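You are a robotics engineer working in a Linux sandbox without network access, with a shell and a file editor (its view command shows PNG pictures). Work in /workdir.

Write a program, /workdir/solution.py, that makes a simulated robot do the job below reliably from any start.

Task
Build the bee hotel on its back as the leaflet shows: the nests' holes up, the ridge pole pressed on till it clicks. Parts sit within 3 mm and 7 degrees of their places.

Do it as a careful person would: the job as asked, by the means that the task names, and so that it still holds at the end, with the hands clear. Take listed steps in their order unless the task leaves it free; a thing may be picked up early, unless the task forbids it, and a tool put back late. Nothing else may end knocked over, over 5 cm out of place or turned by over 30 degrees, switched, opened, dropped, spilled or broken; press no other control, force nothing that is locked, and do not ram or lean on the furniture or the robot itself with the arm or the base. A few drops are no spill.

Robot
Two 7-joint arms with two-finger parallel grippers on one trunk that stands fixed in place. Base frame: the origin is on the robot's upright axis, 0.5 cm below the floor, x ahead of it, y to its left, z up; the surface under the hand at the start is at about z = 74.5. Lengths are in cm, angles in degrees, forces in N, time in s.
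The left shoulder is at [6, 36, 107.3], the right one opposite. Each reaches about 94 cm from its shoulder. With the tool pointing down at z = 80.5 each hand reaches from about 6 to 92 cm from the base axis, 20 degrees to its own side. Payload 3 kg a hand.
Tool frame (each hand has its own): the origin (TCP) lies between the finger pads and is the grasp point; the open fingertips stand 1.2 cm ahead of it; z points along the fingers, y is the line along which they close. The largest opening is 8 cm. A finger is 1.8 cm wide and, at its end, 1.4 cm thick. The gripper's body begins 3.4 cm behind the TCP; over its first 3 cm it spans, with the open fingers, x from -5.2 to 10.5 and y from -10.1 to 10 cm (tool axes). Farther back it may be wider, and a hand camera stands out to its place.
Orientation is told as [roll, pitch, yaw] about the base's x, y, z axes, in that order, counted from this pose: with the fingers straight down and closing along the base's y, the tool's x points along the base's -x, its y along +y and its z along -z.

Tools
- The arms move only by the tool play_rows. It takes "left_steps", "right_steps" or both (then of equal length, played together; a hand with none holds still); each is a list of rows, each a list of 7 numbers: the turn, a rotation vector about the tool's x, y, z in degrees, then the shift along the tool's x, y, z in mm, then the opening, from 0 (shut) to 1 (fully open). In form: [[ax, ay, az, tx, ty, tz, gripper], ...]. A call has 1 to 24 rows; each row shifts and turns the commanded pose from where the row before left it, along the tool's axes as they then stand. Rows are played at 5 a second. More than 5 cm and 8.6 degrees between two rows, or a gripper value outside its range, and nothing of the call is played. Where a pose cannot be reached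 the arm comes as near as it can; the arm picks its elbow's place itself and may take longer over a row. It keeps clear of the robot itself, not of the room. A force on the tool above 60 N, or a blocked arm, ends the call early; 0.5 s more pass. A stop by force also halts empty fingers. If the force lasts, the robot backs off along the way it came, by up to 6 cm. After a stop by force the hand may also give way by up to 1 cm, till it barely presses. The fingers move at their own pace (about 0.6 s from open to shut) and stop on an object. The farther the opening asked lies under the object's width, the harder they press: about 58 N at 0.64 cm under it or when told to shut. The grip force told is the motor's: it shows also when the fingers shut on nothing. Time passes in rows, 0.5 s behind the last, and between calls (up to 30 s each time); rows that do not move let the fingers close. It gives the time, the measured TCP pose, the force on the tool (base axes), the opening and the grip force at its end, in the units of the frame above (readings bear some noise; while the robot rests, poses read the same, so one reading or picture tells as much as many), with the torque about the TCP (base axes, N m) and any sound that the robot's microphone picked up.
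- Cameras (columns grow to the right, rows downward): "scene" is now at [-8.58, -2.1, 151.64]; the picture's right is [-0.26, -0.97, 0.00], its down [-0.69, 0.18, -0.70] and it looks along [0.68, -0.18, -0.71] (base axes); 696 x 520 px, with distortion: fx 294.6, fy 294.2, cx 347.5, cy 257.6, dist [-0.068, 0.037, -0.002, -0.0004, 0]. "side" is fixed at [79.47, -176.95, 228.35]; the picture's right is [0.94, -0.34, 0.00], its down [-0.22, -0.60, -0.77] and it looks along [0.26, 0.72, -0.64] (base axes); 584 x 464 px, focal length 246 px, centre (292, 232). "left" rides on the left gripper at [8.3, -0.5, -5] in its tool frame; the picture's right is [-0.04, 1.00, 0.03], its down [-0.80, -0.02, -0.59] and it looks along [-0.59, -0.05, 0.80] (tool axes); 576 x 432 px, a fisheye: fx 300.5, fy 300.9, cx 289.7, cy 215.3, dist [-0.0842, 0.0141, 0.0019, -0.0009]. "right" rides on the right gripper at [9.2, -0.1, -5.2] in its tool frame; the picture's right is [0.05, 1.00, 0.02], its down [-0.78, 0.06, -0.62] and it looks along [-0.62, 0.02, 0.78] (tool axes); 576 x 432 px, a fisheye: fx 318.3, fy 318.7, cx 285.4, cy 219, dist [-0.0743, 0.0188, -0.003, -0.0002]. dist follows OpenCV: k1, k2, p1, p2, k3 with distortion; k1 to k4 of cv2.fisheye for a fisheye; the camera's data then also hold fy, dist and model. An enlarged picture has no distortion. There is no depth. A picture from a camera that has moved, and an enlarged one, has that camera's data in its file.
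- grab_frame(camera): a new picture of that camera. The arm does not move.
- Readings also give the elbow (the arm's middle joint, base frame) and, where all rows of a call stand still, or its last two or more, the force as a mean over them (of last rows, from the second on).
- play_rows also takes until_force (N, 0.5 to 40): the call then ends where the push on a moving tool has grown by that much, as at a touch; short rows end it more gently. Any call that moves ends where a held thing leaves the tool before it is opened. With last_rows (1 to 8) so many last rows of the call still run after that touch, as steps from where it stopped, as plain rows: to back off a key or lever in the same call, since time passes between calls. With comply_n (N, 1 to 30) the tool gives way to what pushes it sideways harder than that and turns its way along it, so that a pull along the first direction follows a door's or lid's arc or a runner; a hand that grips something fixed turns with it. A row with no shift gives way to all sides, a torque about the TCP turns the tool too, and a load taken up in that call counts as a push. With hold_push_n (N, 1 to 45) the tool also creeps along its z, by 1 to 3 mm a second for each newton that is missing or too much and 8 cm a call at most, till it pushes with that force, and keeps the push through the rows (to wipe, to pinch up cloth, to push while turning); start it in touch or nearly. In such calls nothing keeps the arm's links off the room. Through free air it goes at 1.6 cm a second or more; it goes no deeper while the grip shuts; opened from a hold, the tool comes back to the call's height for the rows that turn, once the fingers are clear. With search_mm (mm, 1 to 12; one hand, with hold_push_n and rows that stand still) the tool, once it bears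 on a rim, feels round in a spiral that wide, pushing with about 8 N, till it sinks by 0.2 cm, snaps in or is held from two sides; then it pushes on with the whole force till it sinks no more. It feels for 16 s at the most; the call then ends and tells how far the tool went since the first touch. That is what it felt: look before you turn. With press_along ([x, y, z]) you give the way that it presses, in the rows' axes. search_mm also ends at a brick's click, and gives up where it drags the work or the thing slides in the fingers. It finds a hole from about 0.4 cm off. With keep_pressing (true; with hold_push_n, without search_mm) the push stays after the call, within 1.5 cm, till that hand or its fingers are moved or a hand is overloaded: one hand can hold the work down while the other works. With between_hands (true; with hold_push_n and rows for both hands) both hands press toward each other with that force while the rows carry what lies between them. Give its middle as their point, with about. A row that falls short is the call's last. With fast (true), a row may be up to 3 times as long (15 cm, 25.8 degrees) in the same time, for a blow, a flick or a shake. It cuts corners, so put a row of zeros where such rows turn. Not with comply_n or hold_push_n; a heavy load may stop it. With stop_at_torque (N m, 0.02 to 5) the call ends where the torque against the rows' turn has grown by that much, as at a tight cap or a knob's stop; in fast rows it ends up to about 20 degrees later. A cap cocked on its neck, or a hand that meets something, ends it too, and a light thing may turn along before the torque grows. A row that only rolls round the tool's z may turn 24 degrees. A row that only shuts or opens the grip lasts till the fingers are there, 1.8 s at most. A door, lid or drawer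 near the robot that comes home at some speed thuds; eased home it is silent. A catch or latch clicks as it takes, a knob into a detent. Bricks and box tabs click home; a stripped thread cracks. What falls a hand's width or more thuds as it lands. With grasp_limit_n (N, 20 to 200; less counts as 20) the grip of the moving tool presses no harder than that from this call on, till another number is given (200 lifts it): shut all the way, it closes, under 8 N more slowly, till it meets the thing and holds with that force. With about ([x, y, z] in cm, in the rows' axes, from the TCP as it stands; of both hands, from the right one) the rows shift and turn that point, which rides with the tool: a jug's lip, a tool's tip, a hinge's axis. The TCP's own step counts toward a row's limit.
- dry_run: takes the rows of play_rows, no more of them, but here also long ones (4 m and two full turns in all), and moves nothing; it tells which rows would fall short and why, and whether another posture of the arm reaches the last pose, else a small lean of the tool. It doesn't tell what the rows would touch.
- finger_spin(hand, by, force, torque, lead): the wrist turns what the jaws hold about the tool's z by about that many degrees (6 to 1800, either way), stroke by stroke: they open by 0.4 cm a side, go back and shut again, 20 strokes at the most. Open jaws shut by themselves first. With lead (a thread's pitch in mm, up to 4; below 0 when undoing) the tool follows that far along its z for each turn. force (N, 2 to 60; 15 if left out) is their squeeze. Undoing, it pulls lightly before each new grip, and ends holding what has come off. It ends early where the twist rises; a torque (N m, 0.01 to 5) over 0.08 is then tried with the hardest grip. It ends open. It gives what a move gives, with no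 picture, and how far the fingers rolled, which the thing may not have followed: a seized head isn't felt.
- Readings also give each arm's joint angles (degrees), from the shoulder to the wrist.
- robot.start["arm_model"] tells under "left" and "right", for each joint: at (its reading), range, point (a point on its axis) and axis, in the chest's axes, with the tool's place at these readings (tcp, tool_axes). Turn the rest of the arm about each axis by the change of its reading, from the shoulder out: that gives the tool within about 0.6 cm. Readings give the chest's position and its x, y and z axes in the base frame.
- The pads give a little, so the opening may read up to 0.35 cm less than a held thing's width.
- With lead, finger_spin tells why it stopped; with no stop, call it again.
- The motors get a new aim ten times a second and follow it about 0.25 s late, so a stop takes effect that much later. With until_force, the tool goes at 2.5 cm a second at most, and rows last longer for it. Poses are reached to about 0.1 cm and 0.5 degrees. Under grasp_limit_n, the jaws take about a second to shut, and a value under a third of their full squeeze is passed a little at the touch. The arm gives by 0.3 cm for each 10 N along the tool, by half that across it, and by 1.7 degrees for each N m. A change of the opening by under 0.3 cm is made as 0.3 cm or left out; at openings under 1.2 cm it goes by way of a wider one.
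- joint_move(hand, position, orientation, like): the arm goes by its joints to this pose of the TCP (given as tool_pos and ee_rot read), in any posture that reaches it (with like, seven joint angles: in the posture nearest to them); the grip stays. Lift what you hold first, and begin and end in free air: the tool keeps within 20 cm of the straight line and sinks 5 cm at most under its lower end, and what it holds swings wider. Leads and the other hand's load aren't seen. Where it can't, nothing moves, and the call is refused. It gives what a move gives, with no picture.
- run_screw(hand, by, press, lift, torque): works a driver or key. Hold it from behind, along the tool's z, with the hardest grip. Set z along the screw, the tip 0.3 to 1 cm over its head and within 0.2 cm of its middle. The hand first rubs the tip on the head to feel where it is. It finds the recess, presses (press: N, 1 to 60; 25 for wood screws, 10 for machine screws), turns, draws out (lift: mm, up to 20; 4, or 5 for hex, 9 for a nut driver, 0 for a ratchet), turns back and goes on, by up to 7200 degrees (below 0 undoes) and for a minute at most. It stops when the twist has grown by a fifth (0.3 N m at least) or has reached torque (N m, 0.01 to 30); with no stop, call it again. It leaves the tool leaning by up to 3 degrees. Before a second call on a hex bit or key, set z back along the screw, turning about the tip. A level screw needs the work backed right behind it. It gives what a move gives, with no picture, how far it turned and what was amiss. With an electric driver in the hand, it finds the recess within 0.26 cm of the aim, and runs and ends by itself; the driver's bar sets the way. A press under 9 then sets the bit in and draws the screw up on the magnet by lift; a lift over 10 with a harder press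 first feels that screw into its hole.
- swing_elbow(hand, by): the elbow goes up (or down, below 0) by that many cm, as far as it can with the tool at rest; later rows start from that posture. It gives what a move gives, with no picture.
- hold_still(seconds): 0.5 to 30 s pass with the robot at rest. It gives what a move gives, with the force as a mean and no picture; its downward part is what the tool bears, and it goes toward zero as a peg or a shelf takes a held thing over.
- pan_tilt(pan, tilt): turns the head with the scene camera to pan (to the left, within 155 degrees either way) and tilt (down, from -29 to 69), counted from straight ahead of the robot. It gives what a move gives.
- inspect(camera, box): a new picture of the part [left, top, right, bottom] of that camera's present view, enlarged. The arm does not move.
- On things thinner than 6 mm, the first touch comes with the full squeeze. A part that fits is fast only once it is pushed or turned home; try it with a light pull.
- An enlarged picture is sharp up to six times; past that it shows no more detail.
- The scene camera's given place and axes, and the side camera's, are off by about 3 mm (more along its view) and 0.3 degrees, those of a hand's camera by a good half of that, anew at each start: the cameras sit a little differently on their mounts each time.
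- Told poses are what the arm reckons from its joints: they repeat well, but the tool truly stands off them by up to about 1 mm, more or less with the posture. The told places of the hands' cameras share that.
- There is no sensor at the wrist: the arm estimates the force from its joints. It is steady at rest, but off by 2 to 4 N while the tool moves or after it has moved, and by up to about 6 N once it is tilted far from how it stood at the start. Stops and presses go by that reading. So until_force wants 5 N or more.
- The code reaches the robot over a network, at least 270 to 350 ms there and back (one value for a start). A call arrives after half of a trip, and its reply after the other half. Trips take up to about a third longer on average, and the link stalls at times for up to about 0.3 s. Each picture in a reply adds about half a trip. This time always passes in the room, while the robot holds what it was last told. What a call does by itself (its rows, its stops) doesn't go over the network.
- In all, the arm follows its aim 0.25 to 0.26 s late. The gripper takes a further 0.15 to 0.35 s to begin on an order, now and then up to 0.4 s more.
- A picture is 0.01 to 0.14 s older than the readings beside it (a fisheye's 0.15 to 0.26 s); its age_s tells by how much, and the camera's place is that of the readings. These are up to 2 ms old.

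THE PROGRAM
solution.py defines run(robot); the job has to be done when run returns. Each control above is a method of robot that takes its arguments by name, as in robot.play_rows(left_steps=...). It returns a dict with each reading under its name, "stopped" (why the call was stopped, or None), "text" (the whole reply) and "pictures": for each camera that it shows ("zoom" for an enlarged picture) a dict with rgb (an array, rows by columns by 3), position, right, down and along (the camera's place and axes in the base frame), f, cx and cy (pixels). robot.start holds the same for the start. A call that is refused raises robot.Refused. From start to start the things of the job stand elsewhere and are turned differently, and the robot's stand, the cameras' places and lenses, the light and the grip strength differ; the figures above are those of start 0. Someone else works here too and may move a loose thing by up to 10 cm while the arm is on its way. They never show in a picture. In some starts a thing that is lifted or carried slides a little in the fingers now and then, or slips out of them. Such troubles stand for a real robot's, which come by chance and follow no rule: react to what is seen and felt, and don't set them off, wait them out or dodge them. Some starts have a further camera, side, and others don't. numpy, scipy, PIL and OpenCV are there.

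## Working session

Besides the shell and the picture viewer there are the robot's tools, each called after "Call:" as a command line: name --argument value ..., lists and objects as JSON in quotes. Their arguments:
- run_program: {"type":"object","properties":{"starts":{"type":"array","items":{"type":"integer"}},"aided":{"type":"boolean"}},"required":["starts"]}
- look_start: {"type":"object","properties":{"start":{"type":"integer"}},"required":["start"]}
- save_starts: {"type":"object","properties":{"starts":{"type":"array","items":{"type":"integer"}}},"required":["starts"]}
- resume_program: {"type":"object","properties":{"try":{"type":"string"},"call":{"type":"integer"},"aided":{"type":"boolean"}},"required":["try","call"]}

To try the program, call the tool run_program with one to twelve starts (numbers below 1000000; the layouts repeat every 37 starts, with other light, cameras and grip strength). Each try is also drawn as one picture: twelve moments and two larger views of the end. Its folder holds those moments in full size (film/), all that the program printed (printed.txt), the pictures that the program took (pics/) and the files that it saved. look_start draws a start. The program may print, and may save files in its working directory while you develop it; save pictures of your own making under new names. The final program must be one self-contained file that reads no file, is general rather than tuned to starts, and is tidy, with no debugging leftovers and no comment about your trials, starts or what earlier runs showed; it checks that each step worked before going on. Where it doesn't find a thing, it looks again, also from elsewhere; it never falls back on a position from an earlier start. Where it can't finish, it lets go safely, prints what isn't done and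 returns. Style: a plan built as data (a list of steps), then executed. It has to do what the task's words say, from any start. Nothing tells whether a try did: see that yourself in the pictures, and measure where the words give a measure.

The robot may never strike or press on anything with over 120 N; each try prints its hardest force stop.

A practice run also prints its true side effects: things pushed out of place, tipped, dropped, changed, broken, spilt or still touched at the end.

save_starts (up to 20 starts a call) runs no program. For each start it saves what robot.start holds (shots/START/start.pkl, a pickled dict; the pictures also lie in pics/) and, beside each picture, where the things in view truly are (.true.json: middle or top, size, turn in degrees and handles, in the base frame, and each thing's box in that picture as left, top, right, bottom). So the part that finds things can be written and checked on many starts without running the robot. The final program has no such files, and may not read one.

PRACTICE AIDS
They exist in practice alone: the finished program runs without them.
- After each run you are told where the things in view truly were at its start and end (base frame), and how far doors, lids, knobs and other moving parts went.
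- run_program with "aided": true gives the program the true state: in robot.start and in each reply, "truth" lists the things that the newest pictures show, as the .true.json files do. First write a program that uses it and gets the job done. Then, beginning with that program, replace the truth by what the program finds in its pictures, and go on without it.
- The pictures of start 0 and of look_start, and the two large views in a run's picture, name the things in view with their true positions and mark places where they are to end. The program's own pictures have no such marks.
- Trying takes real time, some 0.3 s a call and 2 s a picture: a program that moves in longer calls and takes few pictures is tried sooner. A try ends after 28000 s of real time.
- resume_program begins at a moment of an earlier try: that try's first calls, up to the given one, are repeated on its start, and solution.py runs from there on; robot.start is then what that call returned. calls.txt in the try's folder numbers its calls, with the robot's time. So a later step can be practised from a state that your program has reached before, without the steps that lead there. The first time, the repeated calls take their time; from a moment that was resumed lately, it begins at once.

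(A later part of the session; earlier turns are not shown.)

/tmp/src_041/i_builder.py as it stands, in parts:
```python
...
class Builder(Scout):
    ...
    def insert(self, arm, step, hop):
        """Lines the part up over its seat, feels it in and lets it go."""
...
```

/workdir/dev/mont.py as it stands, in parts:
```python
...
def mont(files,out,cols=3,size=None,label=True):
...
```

View /workdir/runs/042_start445/film.png

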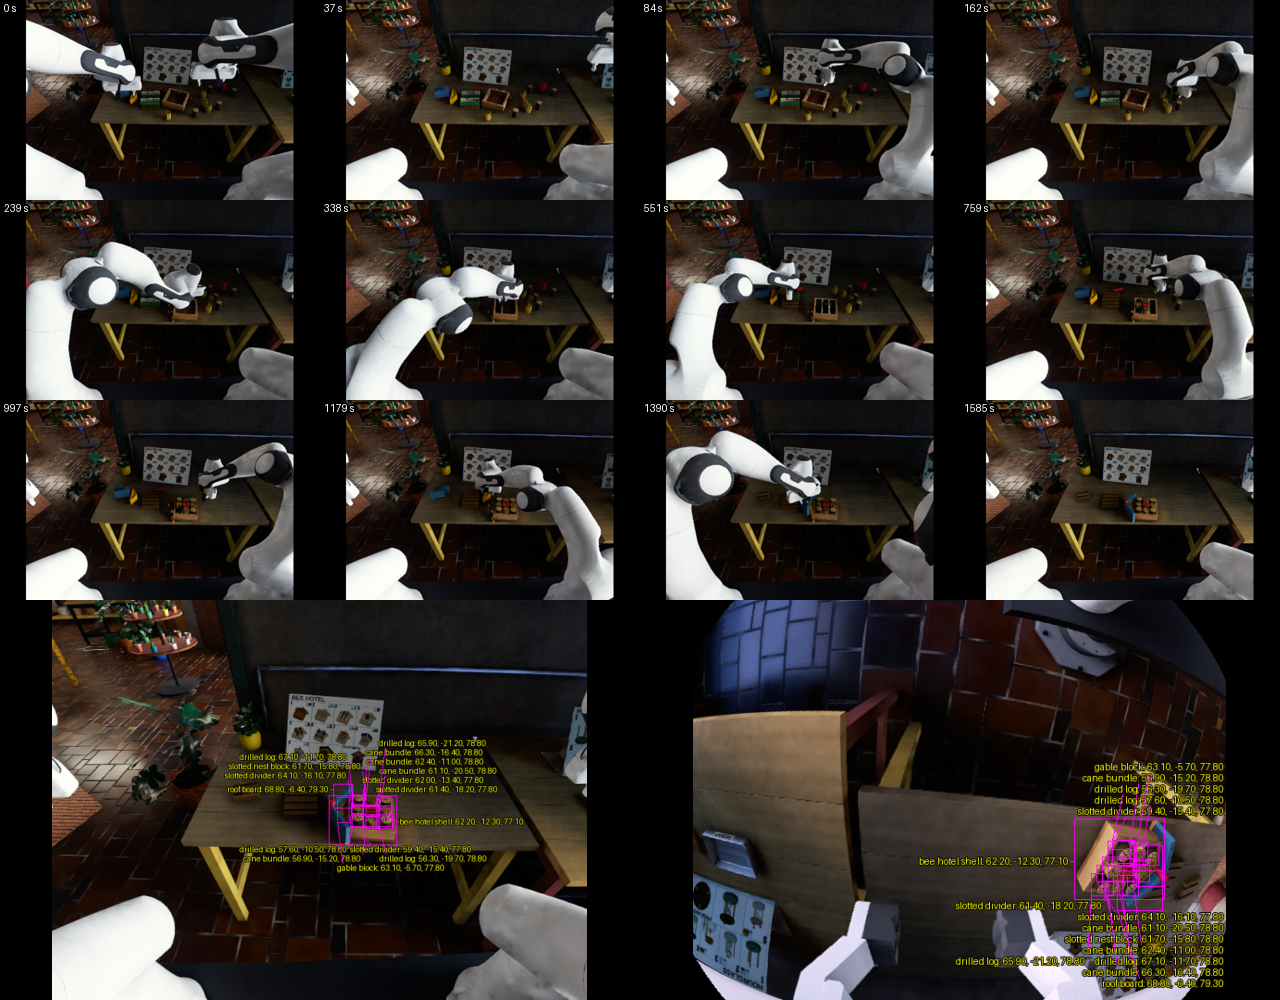

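```bash
cd /workdir; ls runs/042_start445/pics | tail -5; cat dev/mont.py | head -30; for r in runs/042_*; do cmp $r/solution.py solution.py; done; python3 - <<'E'
import glob,os
for r in sorted(glob.glob('runs/042_*')):
    calls=[l.split() for l in open(r+'/calls.txt') if l.split() and l.split()[0].isdigit()]
    pics=[(int(c[0]),float(c[1]),c[3]) for c in calls if c[3] in('inspect','grab_frame')]
    bursts=[];cur=[]
    for p in pics:
        if p[2]=='inspect': cur.append(p)
        else:
            if len(cur)>=5: bursts.append((cur[0][0],cur[0][1],len(cur)))
            cur=[]
    print(r,[b for b in bursts if b[1]>100])
E
```

```text
726_left.png
729_left.json
729_left.png
741_left.json
741_left.png
import sys
from PIL import Image, ImageDraw
def mont(files,out,cols=3,size=None,label=True):
    ims=[Image.open(f).convert('RGB') if isinstance(f,str) else Image.fromarray(f) for f in files]
    if size: ims=[im.resize((size,int(size*im.size[1]/im.size[0])),Image.LANCZOS) for im in ims]
    W=max(i.size[0] for i in ims);H=max(i.size[1] for i in ims)
    m=Image.new('RGB',(W*min(cols,len(ims)),H*((len(ims)+cols-1)//cols)))
    d=ImageDraw.Draw(m)
    for i,im in enumerate(ims):
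        m.paste(im,((i%cols)*W,(i//cols)*H))
        if label and isinstance(files[i],str): d.text(((i%cols)*W+3,(i//cols)*H+3),files[i].replace('runs/','').replace('pics/','')[-34:],fill=(0,255,255))
    m.save(out)
if __name__=='__main__':
    mont(sys.argv[3:],'/workdir/pics/m.png',int(sys.argv[1]),int(sys.argv[2]))
runs/042_start445 [(146, 361.5, 10), (392, 896.6, 10), (468, 1065.6, 10), (544, 1244.7, 11)]
runs/042_start448 []
runs/042_start451 [(199, 490.1, 10), (230, 564.1, 10), (410, 965.1, 12)]
runs/042_start454 [(221, 503.2, 12), (463, 1133.6, 10), (495, 1204.3, 10)]
runs/042_start457 [(362, 840.5, 10)]
runs/042_start460 []
runs/042_start463 []
runs/042_start466 [(253, 582.1, 10)]
runs/042_start469 [(320, 719.6, 10)]
runs/042_start472 []
runs/042_start475 []
runs/042_start478 [(209, 467.6, 10)]
```

```bash
cd /workdir; python3 dev/mont.py 4 480 $(for r in runs/042_*; do ls $r/pics/*.png | grep -v zoom | sort -V | tail -1; done)
```

```text
(no output)
```

View /workdir/pics/m.png

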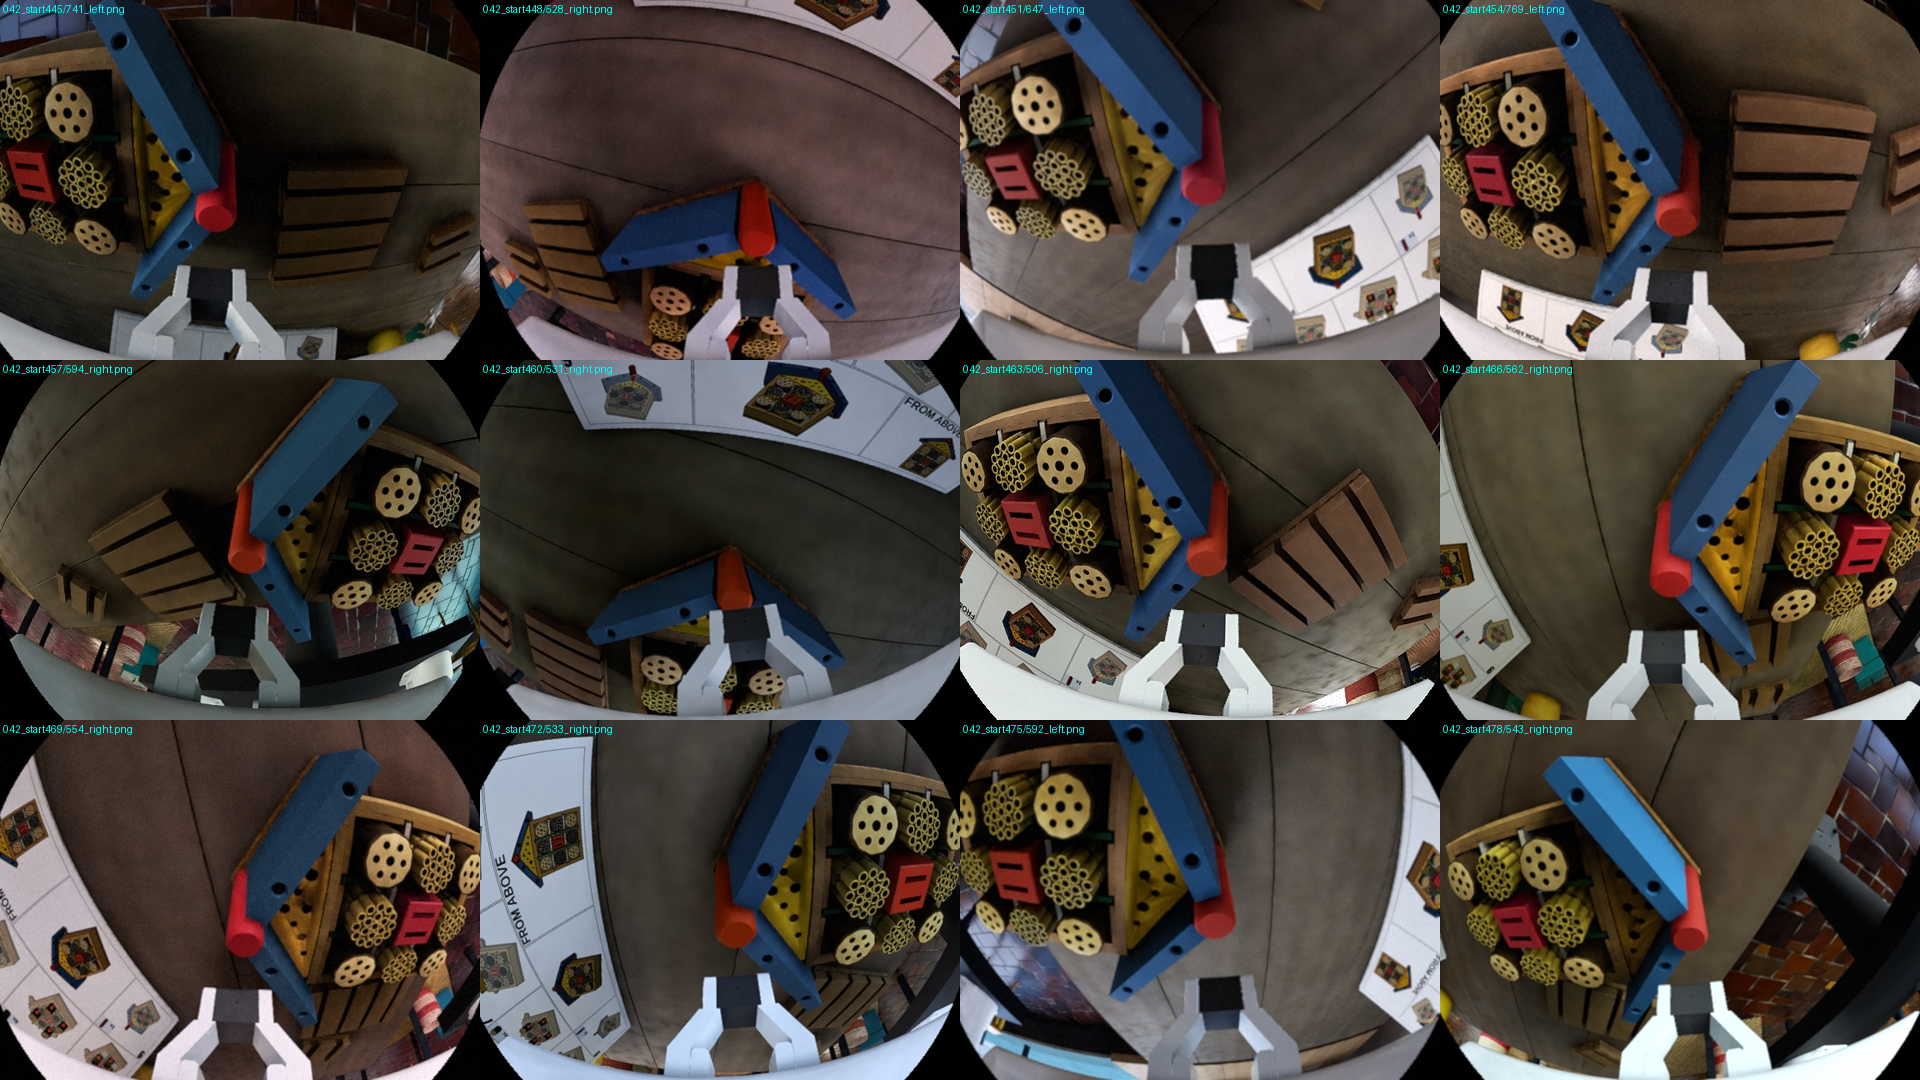

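```bash
cd /workdir; cat > /tmp/meas.py <<'E'
import numpy as np
# start: shell(x,y,z,yaw), dividers, nests(x,y,z), block yaw, gable, roofs
D={
445:((62.2,-12.3,77.1,-8),[(61.4,-18.2,77.8,-8),(62.0,-13.4,77.8,172),(59.4,-15.4,77.8,82),(64.1,-16.1,77.8,-97)],[(57.6,-10.5),(61.1,-20.5),(56.3,-19.7),(56.9,-15.2),(61.7,-15.8),(62.4,-11.0),(67.1,-11.7),(66.3,-16.4),(65.9,-21.2)],78.8,-8,(63.1,-5.7,77.8,-8),[(68.8,-6.4,79.3,142)]),
448:((64.6,10.8,77.7,-84),[(63.6,10.7,78.4,96),(58.8,10.2,78.4,96),(61.4,8.1,78.4,-174),(60.9,12.8,78.4,-174)],[(66.3,6.1),(61.7,5.8),(65.4,15.7),(56.6,9.9),(61.1,10.5),(65.8,10.9),(56.8,5.3),(60.7,15.2),(56.1,14.6)],79.4,96,(71.2,11.5,78.4,-84),[(70.8,17.2,79.9,126)]),
451:((63.0,-9.6,76.1,-48),[(62.2,-10.4,76.8,132),(58.6,-13.6,76.8,-47),(58.8,-10.2,76.8,42),(62.0,-13.8,76.8,-138)],[(67.1,-12.3),(57.3,-8.5),(53.7,-11.6),(63.6,-15.6),(60.5,-12.1),(56.9,-15.3),(60.2,-18.7),(63.9,-8.9),(60.7,-5.3)],77.8,-48,(67.9,-5.1,76.8,-47),[(71.9,-9.3,78.3,-78)]),
454:((62.2,-8.0,77.4,-9),[(61.2,-13.8,78.1,171),(62.0,-9.1,78.1,171),(59.2,-11.0,78.1,81),(64.0,-11.8,78.1,81)],[(67.1,-7.5),(56.8,-10.6),(57.7,-6.0),(66.3,-12.4),(61.5,-11.4),(62.3,-6.8),(56.0,-15.4),(60.7,-16.1),(65.7,-16.9)],79.1,171,(63.3,-1.3,78.1,-9),[(69.1,-2.0,79.7,141)]),
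457:((62.4,-6.6,75.7,-19),[(60.6,-11.8,76.4,-19),(62.1,-7.6,76.4,161),(63.5,-10.4,76.4,71),(59.3,-9.0,76.4,71)],[(67.0,-7.0),(60.0,-13.8),(64.0,-15.5),(62.8,-5.6),(61.4,-9.7),(65.6,-11.2),(58.6,-4.1),(57.1,-8.3),(55.7,-12.5)],77.3,161,(64.5,-0.8,76.4,-19),[(69.6,-2.4,77.8,131)]),
460:((67.5,11.3,76.8,-69),[(62.3,9.2,77.4,112),(63.6,12.1,77.4,-159),(65.2,8.0,77.4,21)],[(58.6,12.5),(62.8,14.3),(70.4,7.6),(66.1,6.0),(64.4,10.1),(68.4,11.7),(67.1,15.9),(60.3,8.5),(61.9,4.3)],78.4,-69,(73.3,13.5,77.4,-69),[(71.5,18.8,78.9,142),(75.5,8.5,78.9,81)]),
463:((64.4,-16.5,77.3,18),[(66.2,-21.8,78.0,-162),(64.8,-17.5,78.0,18),(67.6,-19.0,78.0,108),(63.3,-20.4,78.0,-72)],[(71.1,-22.5),(64.2,-15.5),(62.6,-25.5),(61.2,-21.0),(65.4,-19.6),(67.0,-23.9),(59.9,-16.7),(69.7,-18.2),(68.4,-13.9)],78.9,-162,(62.5,-10.4,78.0,18),[(67.7,-8.6,79.5,168)]),
466:((57.4,-4.0,76.2,-98),[(56.2,-3.9,76.9,82),(51.4,-3.2,76.9,82),(53.5,-6.0,76.9,-8),(54.1,-1.1,76.9,172)],[(48.4,-7.9),(49.1,-3.0),(59.4,0.5),(53.2,-8.3),(53.9,-3.6),(54.5,1.2),(58.1,-9.2),(58.5,-4.2),(49.7,1.8)],77.9,82,(64.1,-5.0,76.9,-98),[(63.5,-10.9,78.5,52)]),
469:((62.7,4.6,75.9,-91),[(61.7,4.6,76.6,-91),(57.3,4.7,76.6,89),(59.5,6.8,76.6,-1),(59.4,2.4,76.6,-1)],[(63.9,0.1),(55.1,4.8),(55.0,0.3),(59.5,9.0),(59.5,4.7),(59.4,0.3),(55.1,9.2),(63.8,4.6),(64.0,8.8)],77.5,89,(69.0,4.4,76.6,-91),[(69.2,9.9,78.0,119)]),
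472:((59.4,-28.4,76.5,-89),[(53.3,-28.5,77.3,91),(58.3,-28.4,77.3,91),(55.8,-26.0,77.3,1),(55.9,-31.0,77.3,1)],[(50.9,-33.5),(60.6,-28.5),(60.5,-23.5),(55.6,-23.6),(55.8,-28.4),(50.8,-28.6),(50.8,-23.6),(56.0,-33.4),(60.8,-33.3)],78.3,91,(66.4,-28.3,77.3,-89),[(66.6,-34.3,78.9,61)]),
475:((62.9,3.3,77.8,-102),[(57.2,4.5,78.5,78),(61.8,3.5,78.5,78),(60.0,6.4,78.5,168),(59.0,1.7,78.5,168)],[(65.2,7.8),(60.6,8.6),(55.9,9.7),(58.6,-0.7),(59.5,4.0),(64.0,3.1),(53.9,0.5),(54.9,5.0),(63.3,-1.6)],79.5,78,(69.5,1.9,78.5,-102),[(68.4,-3.9,80.0,47)]),
478:((64.1,-5.2,77.3,111),[(65.1,-4.8,77.9,111),(66.4,-1.8,77.9,21)],[(72.9,-6.8),(63.1,-5.6),(69.7,1.9),(65.5,0.2),(67.1,-3.9),(71.4,-2.3),(64.4,-9.9),(68.7,-8.1),(61.2,-1.3)],78.9,111,(58.1,-7.5,77.9,111),[(56.0,-2.3,79.4,81),(59.9,-12.6,79.4,141)]),
}
w=lambda a,p:abs((a+p/2)%p-p/2)
DIV=[2.4j,-2.4j,2.4,-2.4]; NE=[4.8*(a+1j*b) for a in(-1,0,1) for b in(-1,0,1)]
for s,(sh,dv,ne,nz,by,g,rf) in D.items():
    r=np.exp(-1j*np.radians(sh[3])); loc=lambda p:(complex(p[0],p[1])-complex(*sh[:2]))*r
    items=[(loc(p),DIV) for p in dv]+[(loc(p),NE) for p in ne]+[(loc(g),[10.23j])]+[(loc(p),[5.845+10.46j,-5.845+10.46j]) for p in rf]
    errs=lambda k:np.array([min(abs(p-k*(q-3.505j)) for q in S) for p,S in items])
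    k=min(np.arange(.88,1.1,.002),key=lambda k:(errs(k)**2).sum())
    dz=max([abs(p[2]-sh[2]-.7*k) for p in dv+[g]]+[abs(nz-sh[2]-1.7*k)]+[abs(p[2]-sh[2]-2.25*k) for p in rf])
    ang=max([w(p[3]-sh[3],90) for p in dv]+[w(by-sh[3],180),w(g[3]-sh[3],360)]+[min(w(p[3]-sh[3]+t,180) for t in(32,-32)) for p in rf])
    print(s,'scale %.3f worst xy %.1f mm, z %.1f mm, turn %d deg'%(k,10*errs(k).max(),10*dz,ang))
E
python3 /tmp/meas.py
python3 - <<'E'
import glob
for r in sorted(glob.glob('/workdir/runs/042_*')):
    c=[l.split() for l in open(r+'/calls.txt') if l.split() and l.split()[0].isdigit()]
    g=[i for i,x in enumerate(c) if x[3]=='grab_frame']
    print(r[-3:],[round(float(c[i][1])-float(c[i-1][1]),1) for i in range(g[-2]+1,g[-1])])
E
tail -22 runs/041_start428/log.txt | cut -c1-200
```

```text
445 scale 0.994 worst xy 1.8 mm, z 0.4 mm, turn 2 deg
448 scale 0.984 worst xy 1.7 mm, z 0.3 mm, turn 2 deg
451 scale 0.994 worst xy 1.9 mm, z 0.4 mm, turn 2 deg
454 scale 1.000 worst xy 2.3 mm, z 0.5 mm, turn 2 deg
457 scale 0.928 worst xy 1.9 mm, z 0.5 mm, turn 2 deg
460 scale 0.934 worst xy 2.3 mm, z 0.5 mm, turn 2 deg
463 scale 0.944 worst xy 2.4 mm, z 0.8 mm, turn 2 deg
466 scale 1.014 worst xy 2.5 mm, z 0.2 mm, turn 2 deg
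469 scale 0.920 worst xy 2.0 mm, z 0.6 mm, turn 2 deg
472 scale 1.028 worst xy 1.8 mm, z 0.9 mm, turn 2 deg
475 scale 0.990 worst xy 1.7 mm, z 0.3 mm, turn 1 deg
478 scale 0.942 worst xy 2.2 mm, z 0.6 mm, turn 2 deg
445 [2.0, 3.3, 1.9, 1.7, 2.5, 1.7, 1.5, 4.1, 2.3, 2.1, 1.6]
448 [2.3, 1.5, 2.9, 1.5, 2.5, 1.9, 1.4, 1.5, 4.1, 2.0]
451 [2.1, 1.6, 1.6, 3.3, 1.7, 1.8, 2.5, 1.7, 1.5, 1.6, 3.9, 2.3, 2.4, 2.3, 2.1, 1.9]
454 [2.1, 3.2, 2.0, 1.6, 2.5, 1.7, 1.5, 1.6, 3.6, 2.3, 2.3, 2.1, 1.9]
457 [2.0, 3.1, 1.6, 1.7, 2.5, 1.7, 1.5, 3.9, 2.2, 2.1, 1.7]
460 [1.8, 1.4, 1.5, 2.8, 1.5, 2.4, 1.8, 1.5, 3.9, 2.3, 2.0, 1.6]
463 [2.0, 3.2, 1.6, 1.9, 2.4, 1.6, 1.4, 3.5, 2.2, 2.1, 1.4]
466 [1.8, 1.4, 1.4, 3.2, 1.8, 1.6, 2.4, 1.6, 1.3, 3.9, 2.2, 2.2, 2.0, 1.8]
469 [2.0, 3.0, 1.5, 1.7, 2.3, 1.7, 1.4, 1.4, 3.7, 2.2, 2.0, 1.6]
472 [2.0, 2.3, 18.2, 1.4, 2.5, 2.5, 1.5, 1.8, 1.5, 3.9, 2.3, 2.0, 1.6]
475 [0.8, 2.3, 3.3, 1.9, 1.7, 2.4, 1.9, 1.7, 4.0, 2.2]
478 [2.1, 3.2, 1.6, 1.4, 2.4, 1.6, 1.4, 3.5, 2.2, 2.0, 1.4]
[2449|1076]     play l 0  (53.91 0.32 98.66|yaw 151.2 tilt 90.1) F [-1.7 -0.7  2.3] open 3.43  
[2451|1079]   hop [ 53.92  -0.09 100.66] ('seat', 'right', 'cost 0.9 short 0.00', 'pitch 1', '(0.00 13.74 1.40|yaw 0.0 tilt 0.0)')
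[2464|1092]   refit hotel v135 [-0.01  0.08  0.01] [-0. -0. -0.] [0.76 0.88 0.94] 386
[2464|1092]   refit ridge pole v135 [ 0.03  0.01 -0.02] [ 0.   0.1 -0. ] [0.96 1.   0.94] 63
[2470|1098]     play r 17 {'until_force': 8.0} (77.07 -25.83 85.27|yaw 96.3 tilt 0.1) F [-0.6  0.6 -0.6] open 1.94  
[2472|1098]   refit hotel v136 [-0.01 -0.01 -0.03] [-0.   0.  -0.1] [0.75 0.89 0.8 ] 330
[2472|1098]   refit ridge pole v136 [ 0.04 -0.01 -0.01] [ 0.1  0.1 -0. ] [0.87 1.   0.79] 49
[2474|1101]     settled [-0.02  0.02 -0.06] [ 0.2 -0.2  0. ]
[2481|1104]     play r 10 {'until_force': 6} (76.62 -26.01 83.81|yaw 96.3 tilt 0.4) F [-1.3 -0.4 -0.1] open 1.94  
[2484|1106]     play r 2 {'until_force': 12} (76.66 -26.01 83.41|yaw 96.2 tilt 0.2) F [-3.1 -2.6  3.2] open 1.94  
[2484|1106]   let go at (0.03 12.90 2.31|yaw -0.1 tilt 0.1) F [-3.1 -2.6  3.2]
[2488|1107]     play r 0  (76.65 -25.99 83.41|yaw 96.2 tilt 0.1) F [-1.3 -0.9 -0.7] open 2.65  
[2491|1113]     settled [-0.01 -0.05 -0.04] [-0.2  0.2  0.1]
[2495|1116]     play r 15 {'until_force': 8.0} (76.73 -26.06 84.32|yaw 96.2 tilt 0.3) F [-2.  -1.4 -0.5] open 0.0 TOUCH 
[2503|1119]     play r 5 {'hold_push_n': 20} (76.94 -26.01 84.16|yaw 96.7 tilt 0.5) F [-3.3 -2.4 19.1] open 0.0  
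[2509|1121]     play r 5 {'hold_push_n': 35} (77.06 -25.96 84.16|yaw 96.7 tilt 0.8) F [-3.5 -2.5 33.5] open 0.0  
[2515|1123]     play r 5 {'hold_push_n': 45} (77.09 -26.02 84.06|yaw 96.7 tilt 0.9) F [-6.4 -2.5 45.1] open 0.0  {'heard': 'snap'}
[2521|1127]   felt 0.03
[2522|1127]   refit hotel v137 [-0.07  0.   -0.01] [-0.   0.   0.1] [0.76 0.85 0.91] 425
[2522|1127]   refit ridge pole v137 [-0.    0.03  0.01] [ 0. -0. -0.] [0.79 1.   0.67] 43
[2522|1127]   proud 0.01
[2525|1132] END
```

```bash
cd /workdir; python3 - <<'E'
import glob,os,sys
sys.path.insert(0,'dev')
from mont import mont
files=[]
for r in sorted(glob.glob('runs/042_*')):
    calls=[l.split() for l in open(r+'/calls.txt') if l.split() and l.split()[0].isdigit()]
    pics=[(int(c[0]),float(c[1]),c[3]) for c in calls if c[3] in('inspect','grab_frame')]
    fs=sorted(glob.glob(r+'/pics/*.png'),key=lambda f:int(os.path.basename(f).split('_')[0]))
    fs=fs[len(fs)-len(pics):]
    cur=[];last=None
    for i,p in enumerate(pics):
        if p[2]=='inspect': cur.append(i)
        else:
            if len(cur)>=5 and pics[cur[0]][1]>100:
                a=pics[last][0]; b=pics[cur[-10]][0]
                print(r[-3:],os.path.basename(fs[last]),[c[3][:4] for c in calls if a<int(c[0])<b])
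                files+= [fs[last],fs[i]]
            cur=[];last=i
mont(files,'pics/m.png',6,330)
E
```

```text
445 167_left.png ['dry_', 'play', 'play', 'play', 'play', 'play', 'play', 'play']
445 425_right.png ['dry_', 'play', 'play', 'play', 'play', 'play', 'play', 'play', 'play', 'join', 'play', 'play']
445 511_left.png ['play', 'play', 'play', 'play', 'play', 'play']
445 593_left.png ['dry_', 'play', 'insp', 'play', 'play', 'play', 'play', 'play', 'play', 'play', 'play']
451 230_right.png ['play', 'play', 'play', 'play', 'play']
451 259_right.png ['dry_', 'play', 'play', 'play', 'play', 'play', 'play', 'play', 'play']
451 448_right.png ['dry_', 'play', 'play', 'play', 'play', 'play', 'play', 'play', 'play', 'play', 'insp', 'play', 'insp', 'play']
454 242_right.png ['dry_', 'play', 'play', 'play', 'play', 'play', 'play', 'play', 'play', 'play', 'join', 'play', 'play', 'insp', 'play', 'insp', 'play']
454 499_right.png ['dry_', 'play', 'play', 'play', 'play', 'play', 'play', 'play', 'play', 'join', 'play', 'play']
454 535_right.png ['dry_', 'play', 'play', 'play', 'play', 'play', 'play', 'play', 'play', 'play']
457 401_right.png ['play', 'play', 'play', 'play', 'play']
466 286_right.png ['play', 'play', 'play', 'play', 'play']
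469 357_right.png ['play', 'play', 'play', 'play', 'play']
478 236_right.png ['play', 'play', 'play', 'play', 'join', 'play', 'play']
```

View /workdir/pics/m.png

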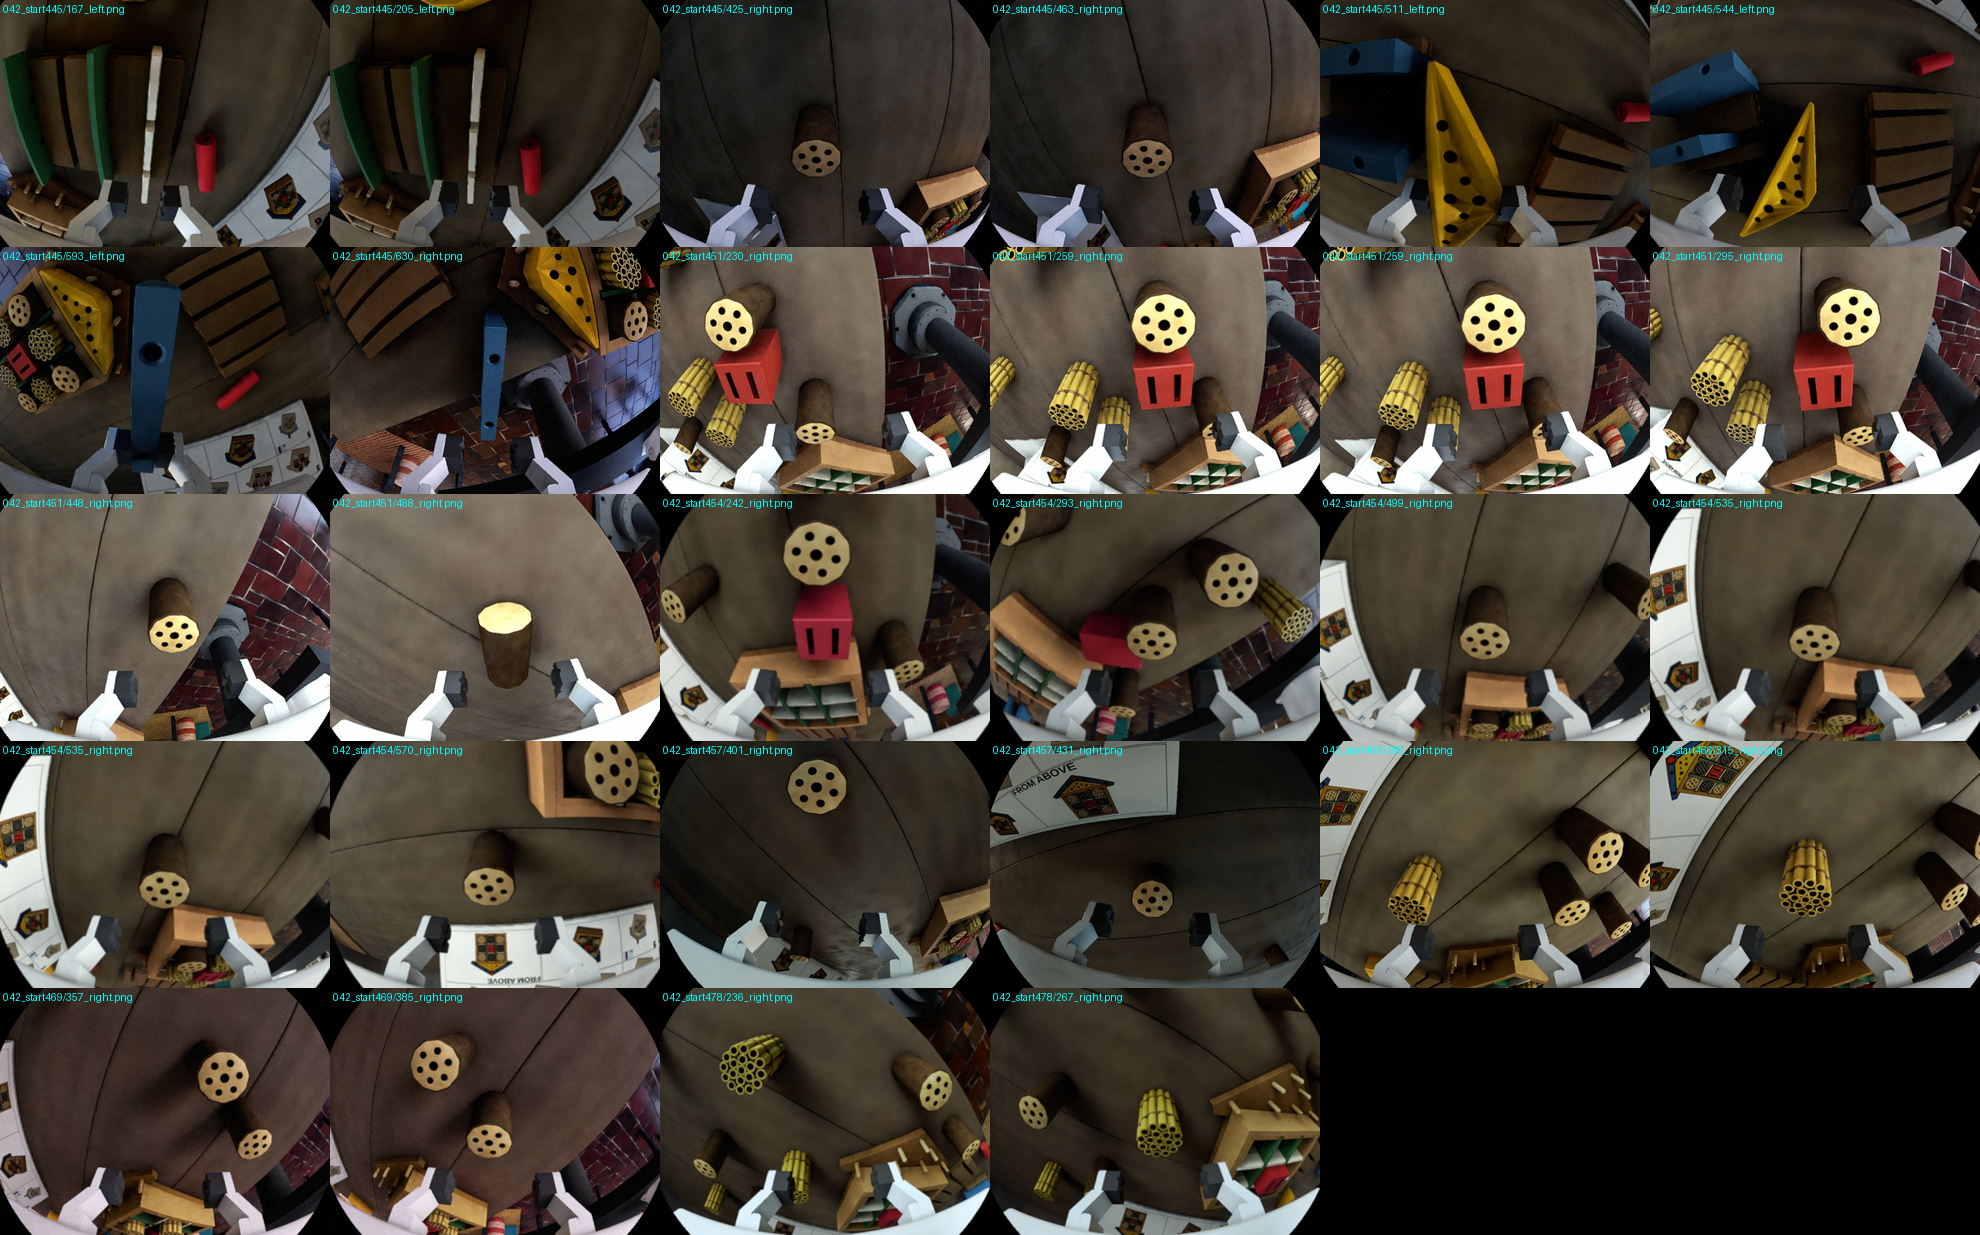

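```bash
cd /workdir; cmp solution.py runs/042_start478/solution.py && echo "same as tested"; grep -nE "open\(|pickle|truth|imwrite|savez|print\(|import os|sleep" solution.py
```

```text
same as tested
2260:                print(f"The hands may not be clear: {trouble}.")
2270:        print("The bee hotel is built.")
2272:        print(f"Stopped, as {trouble}. Not built in: {', '.join(step.kind for step in left)}.")
```

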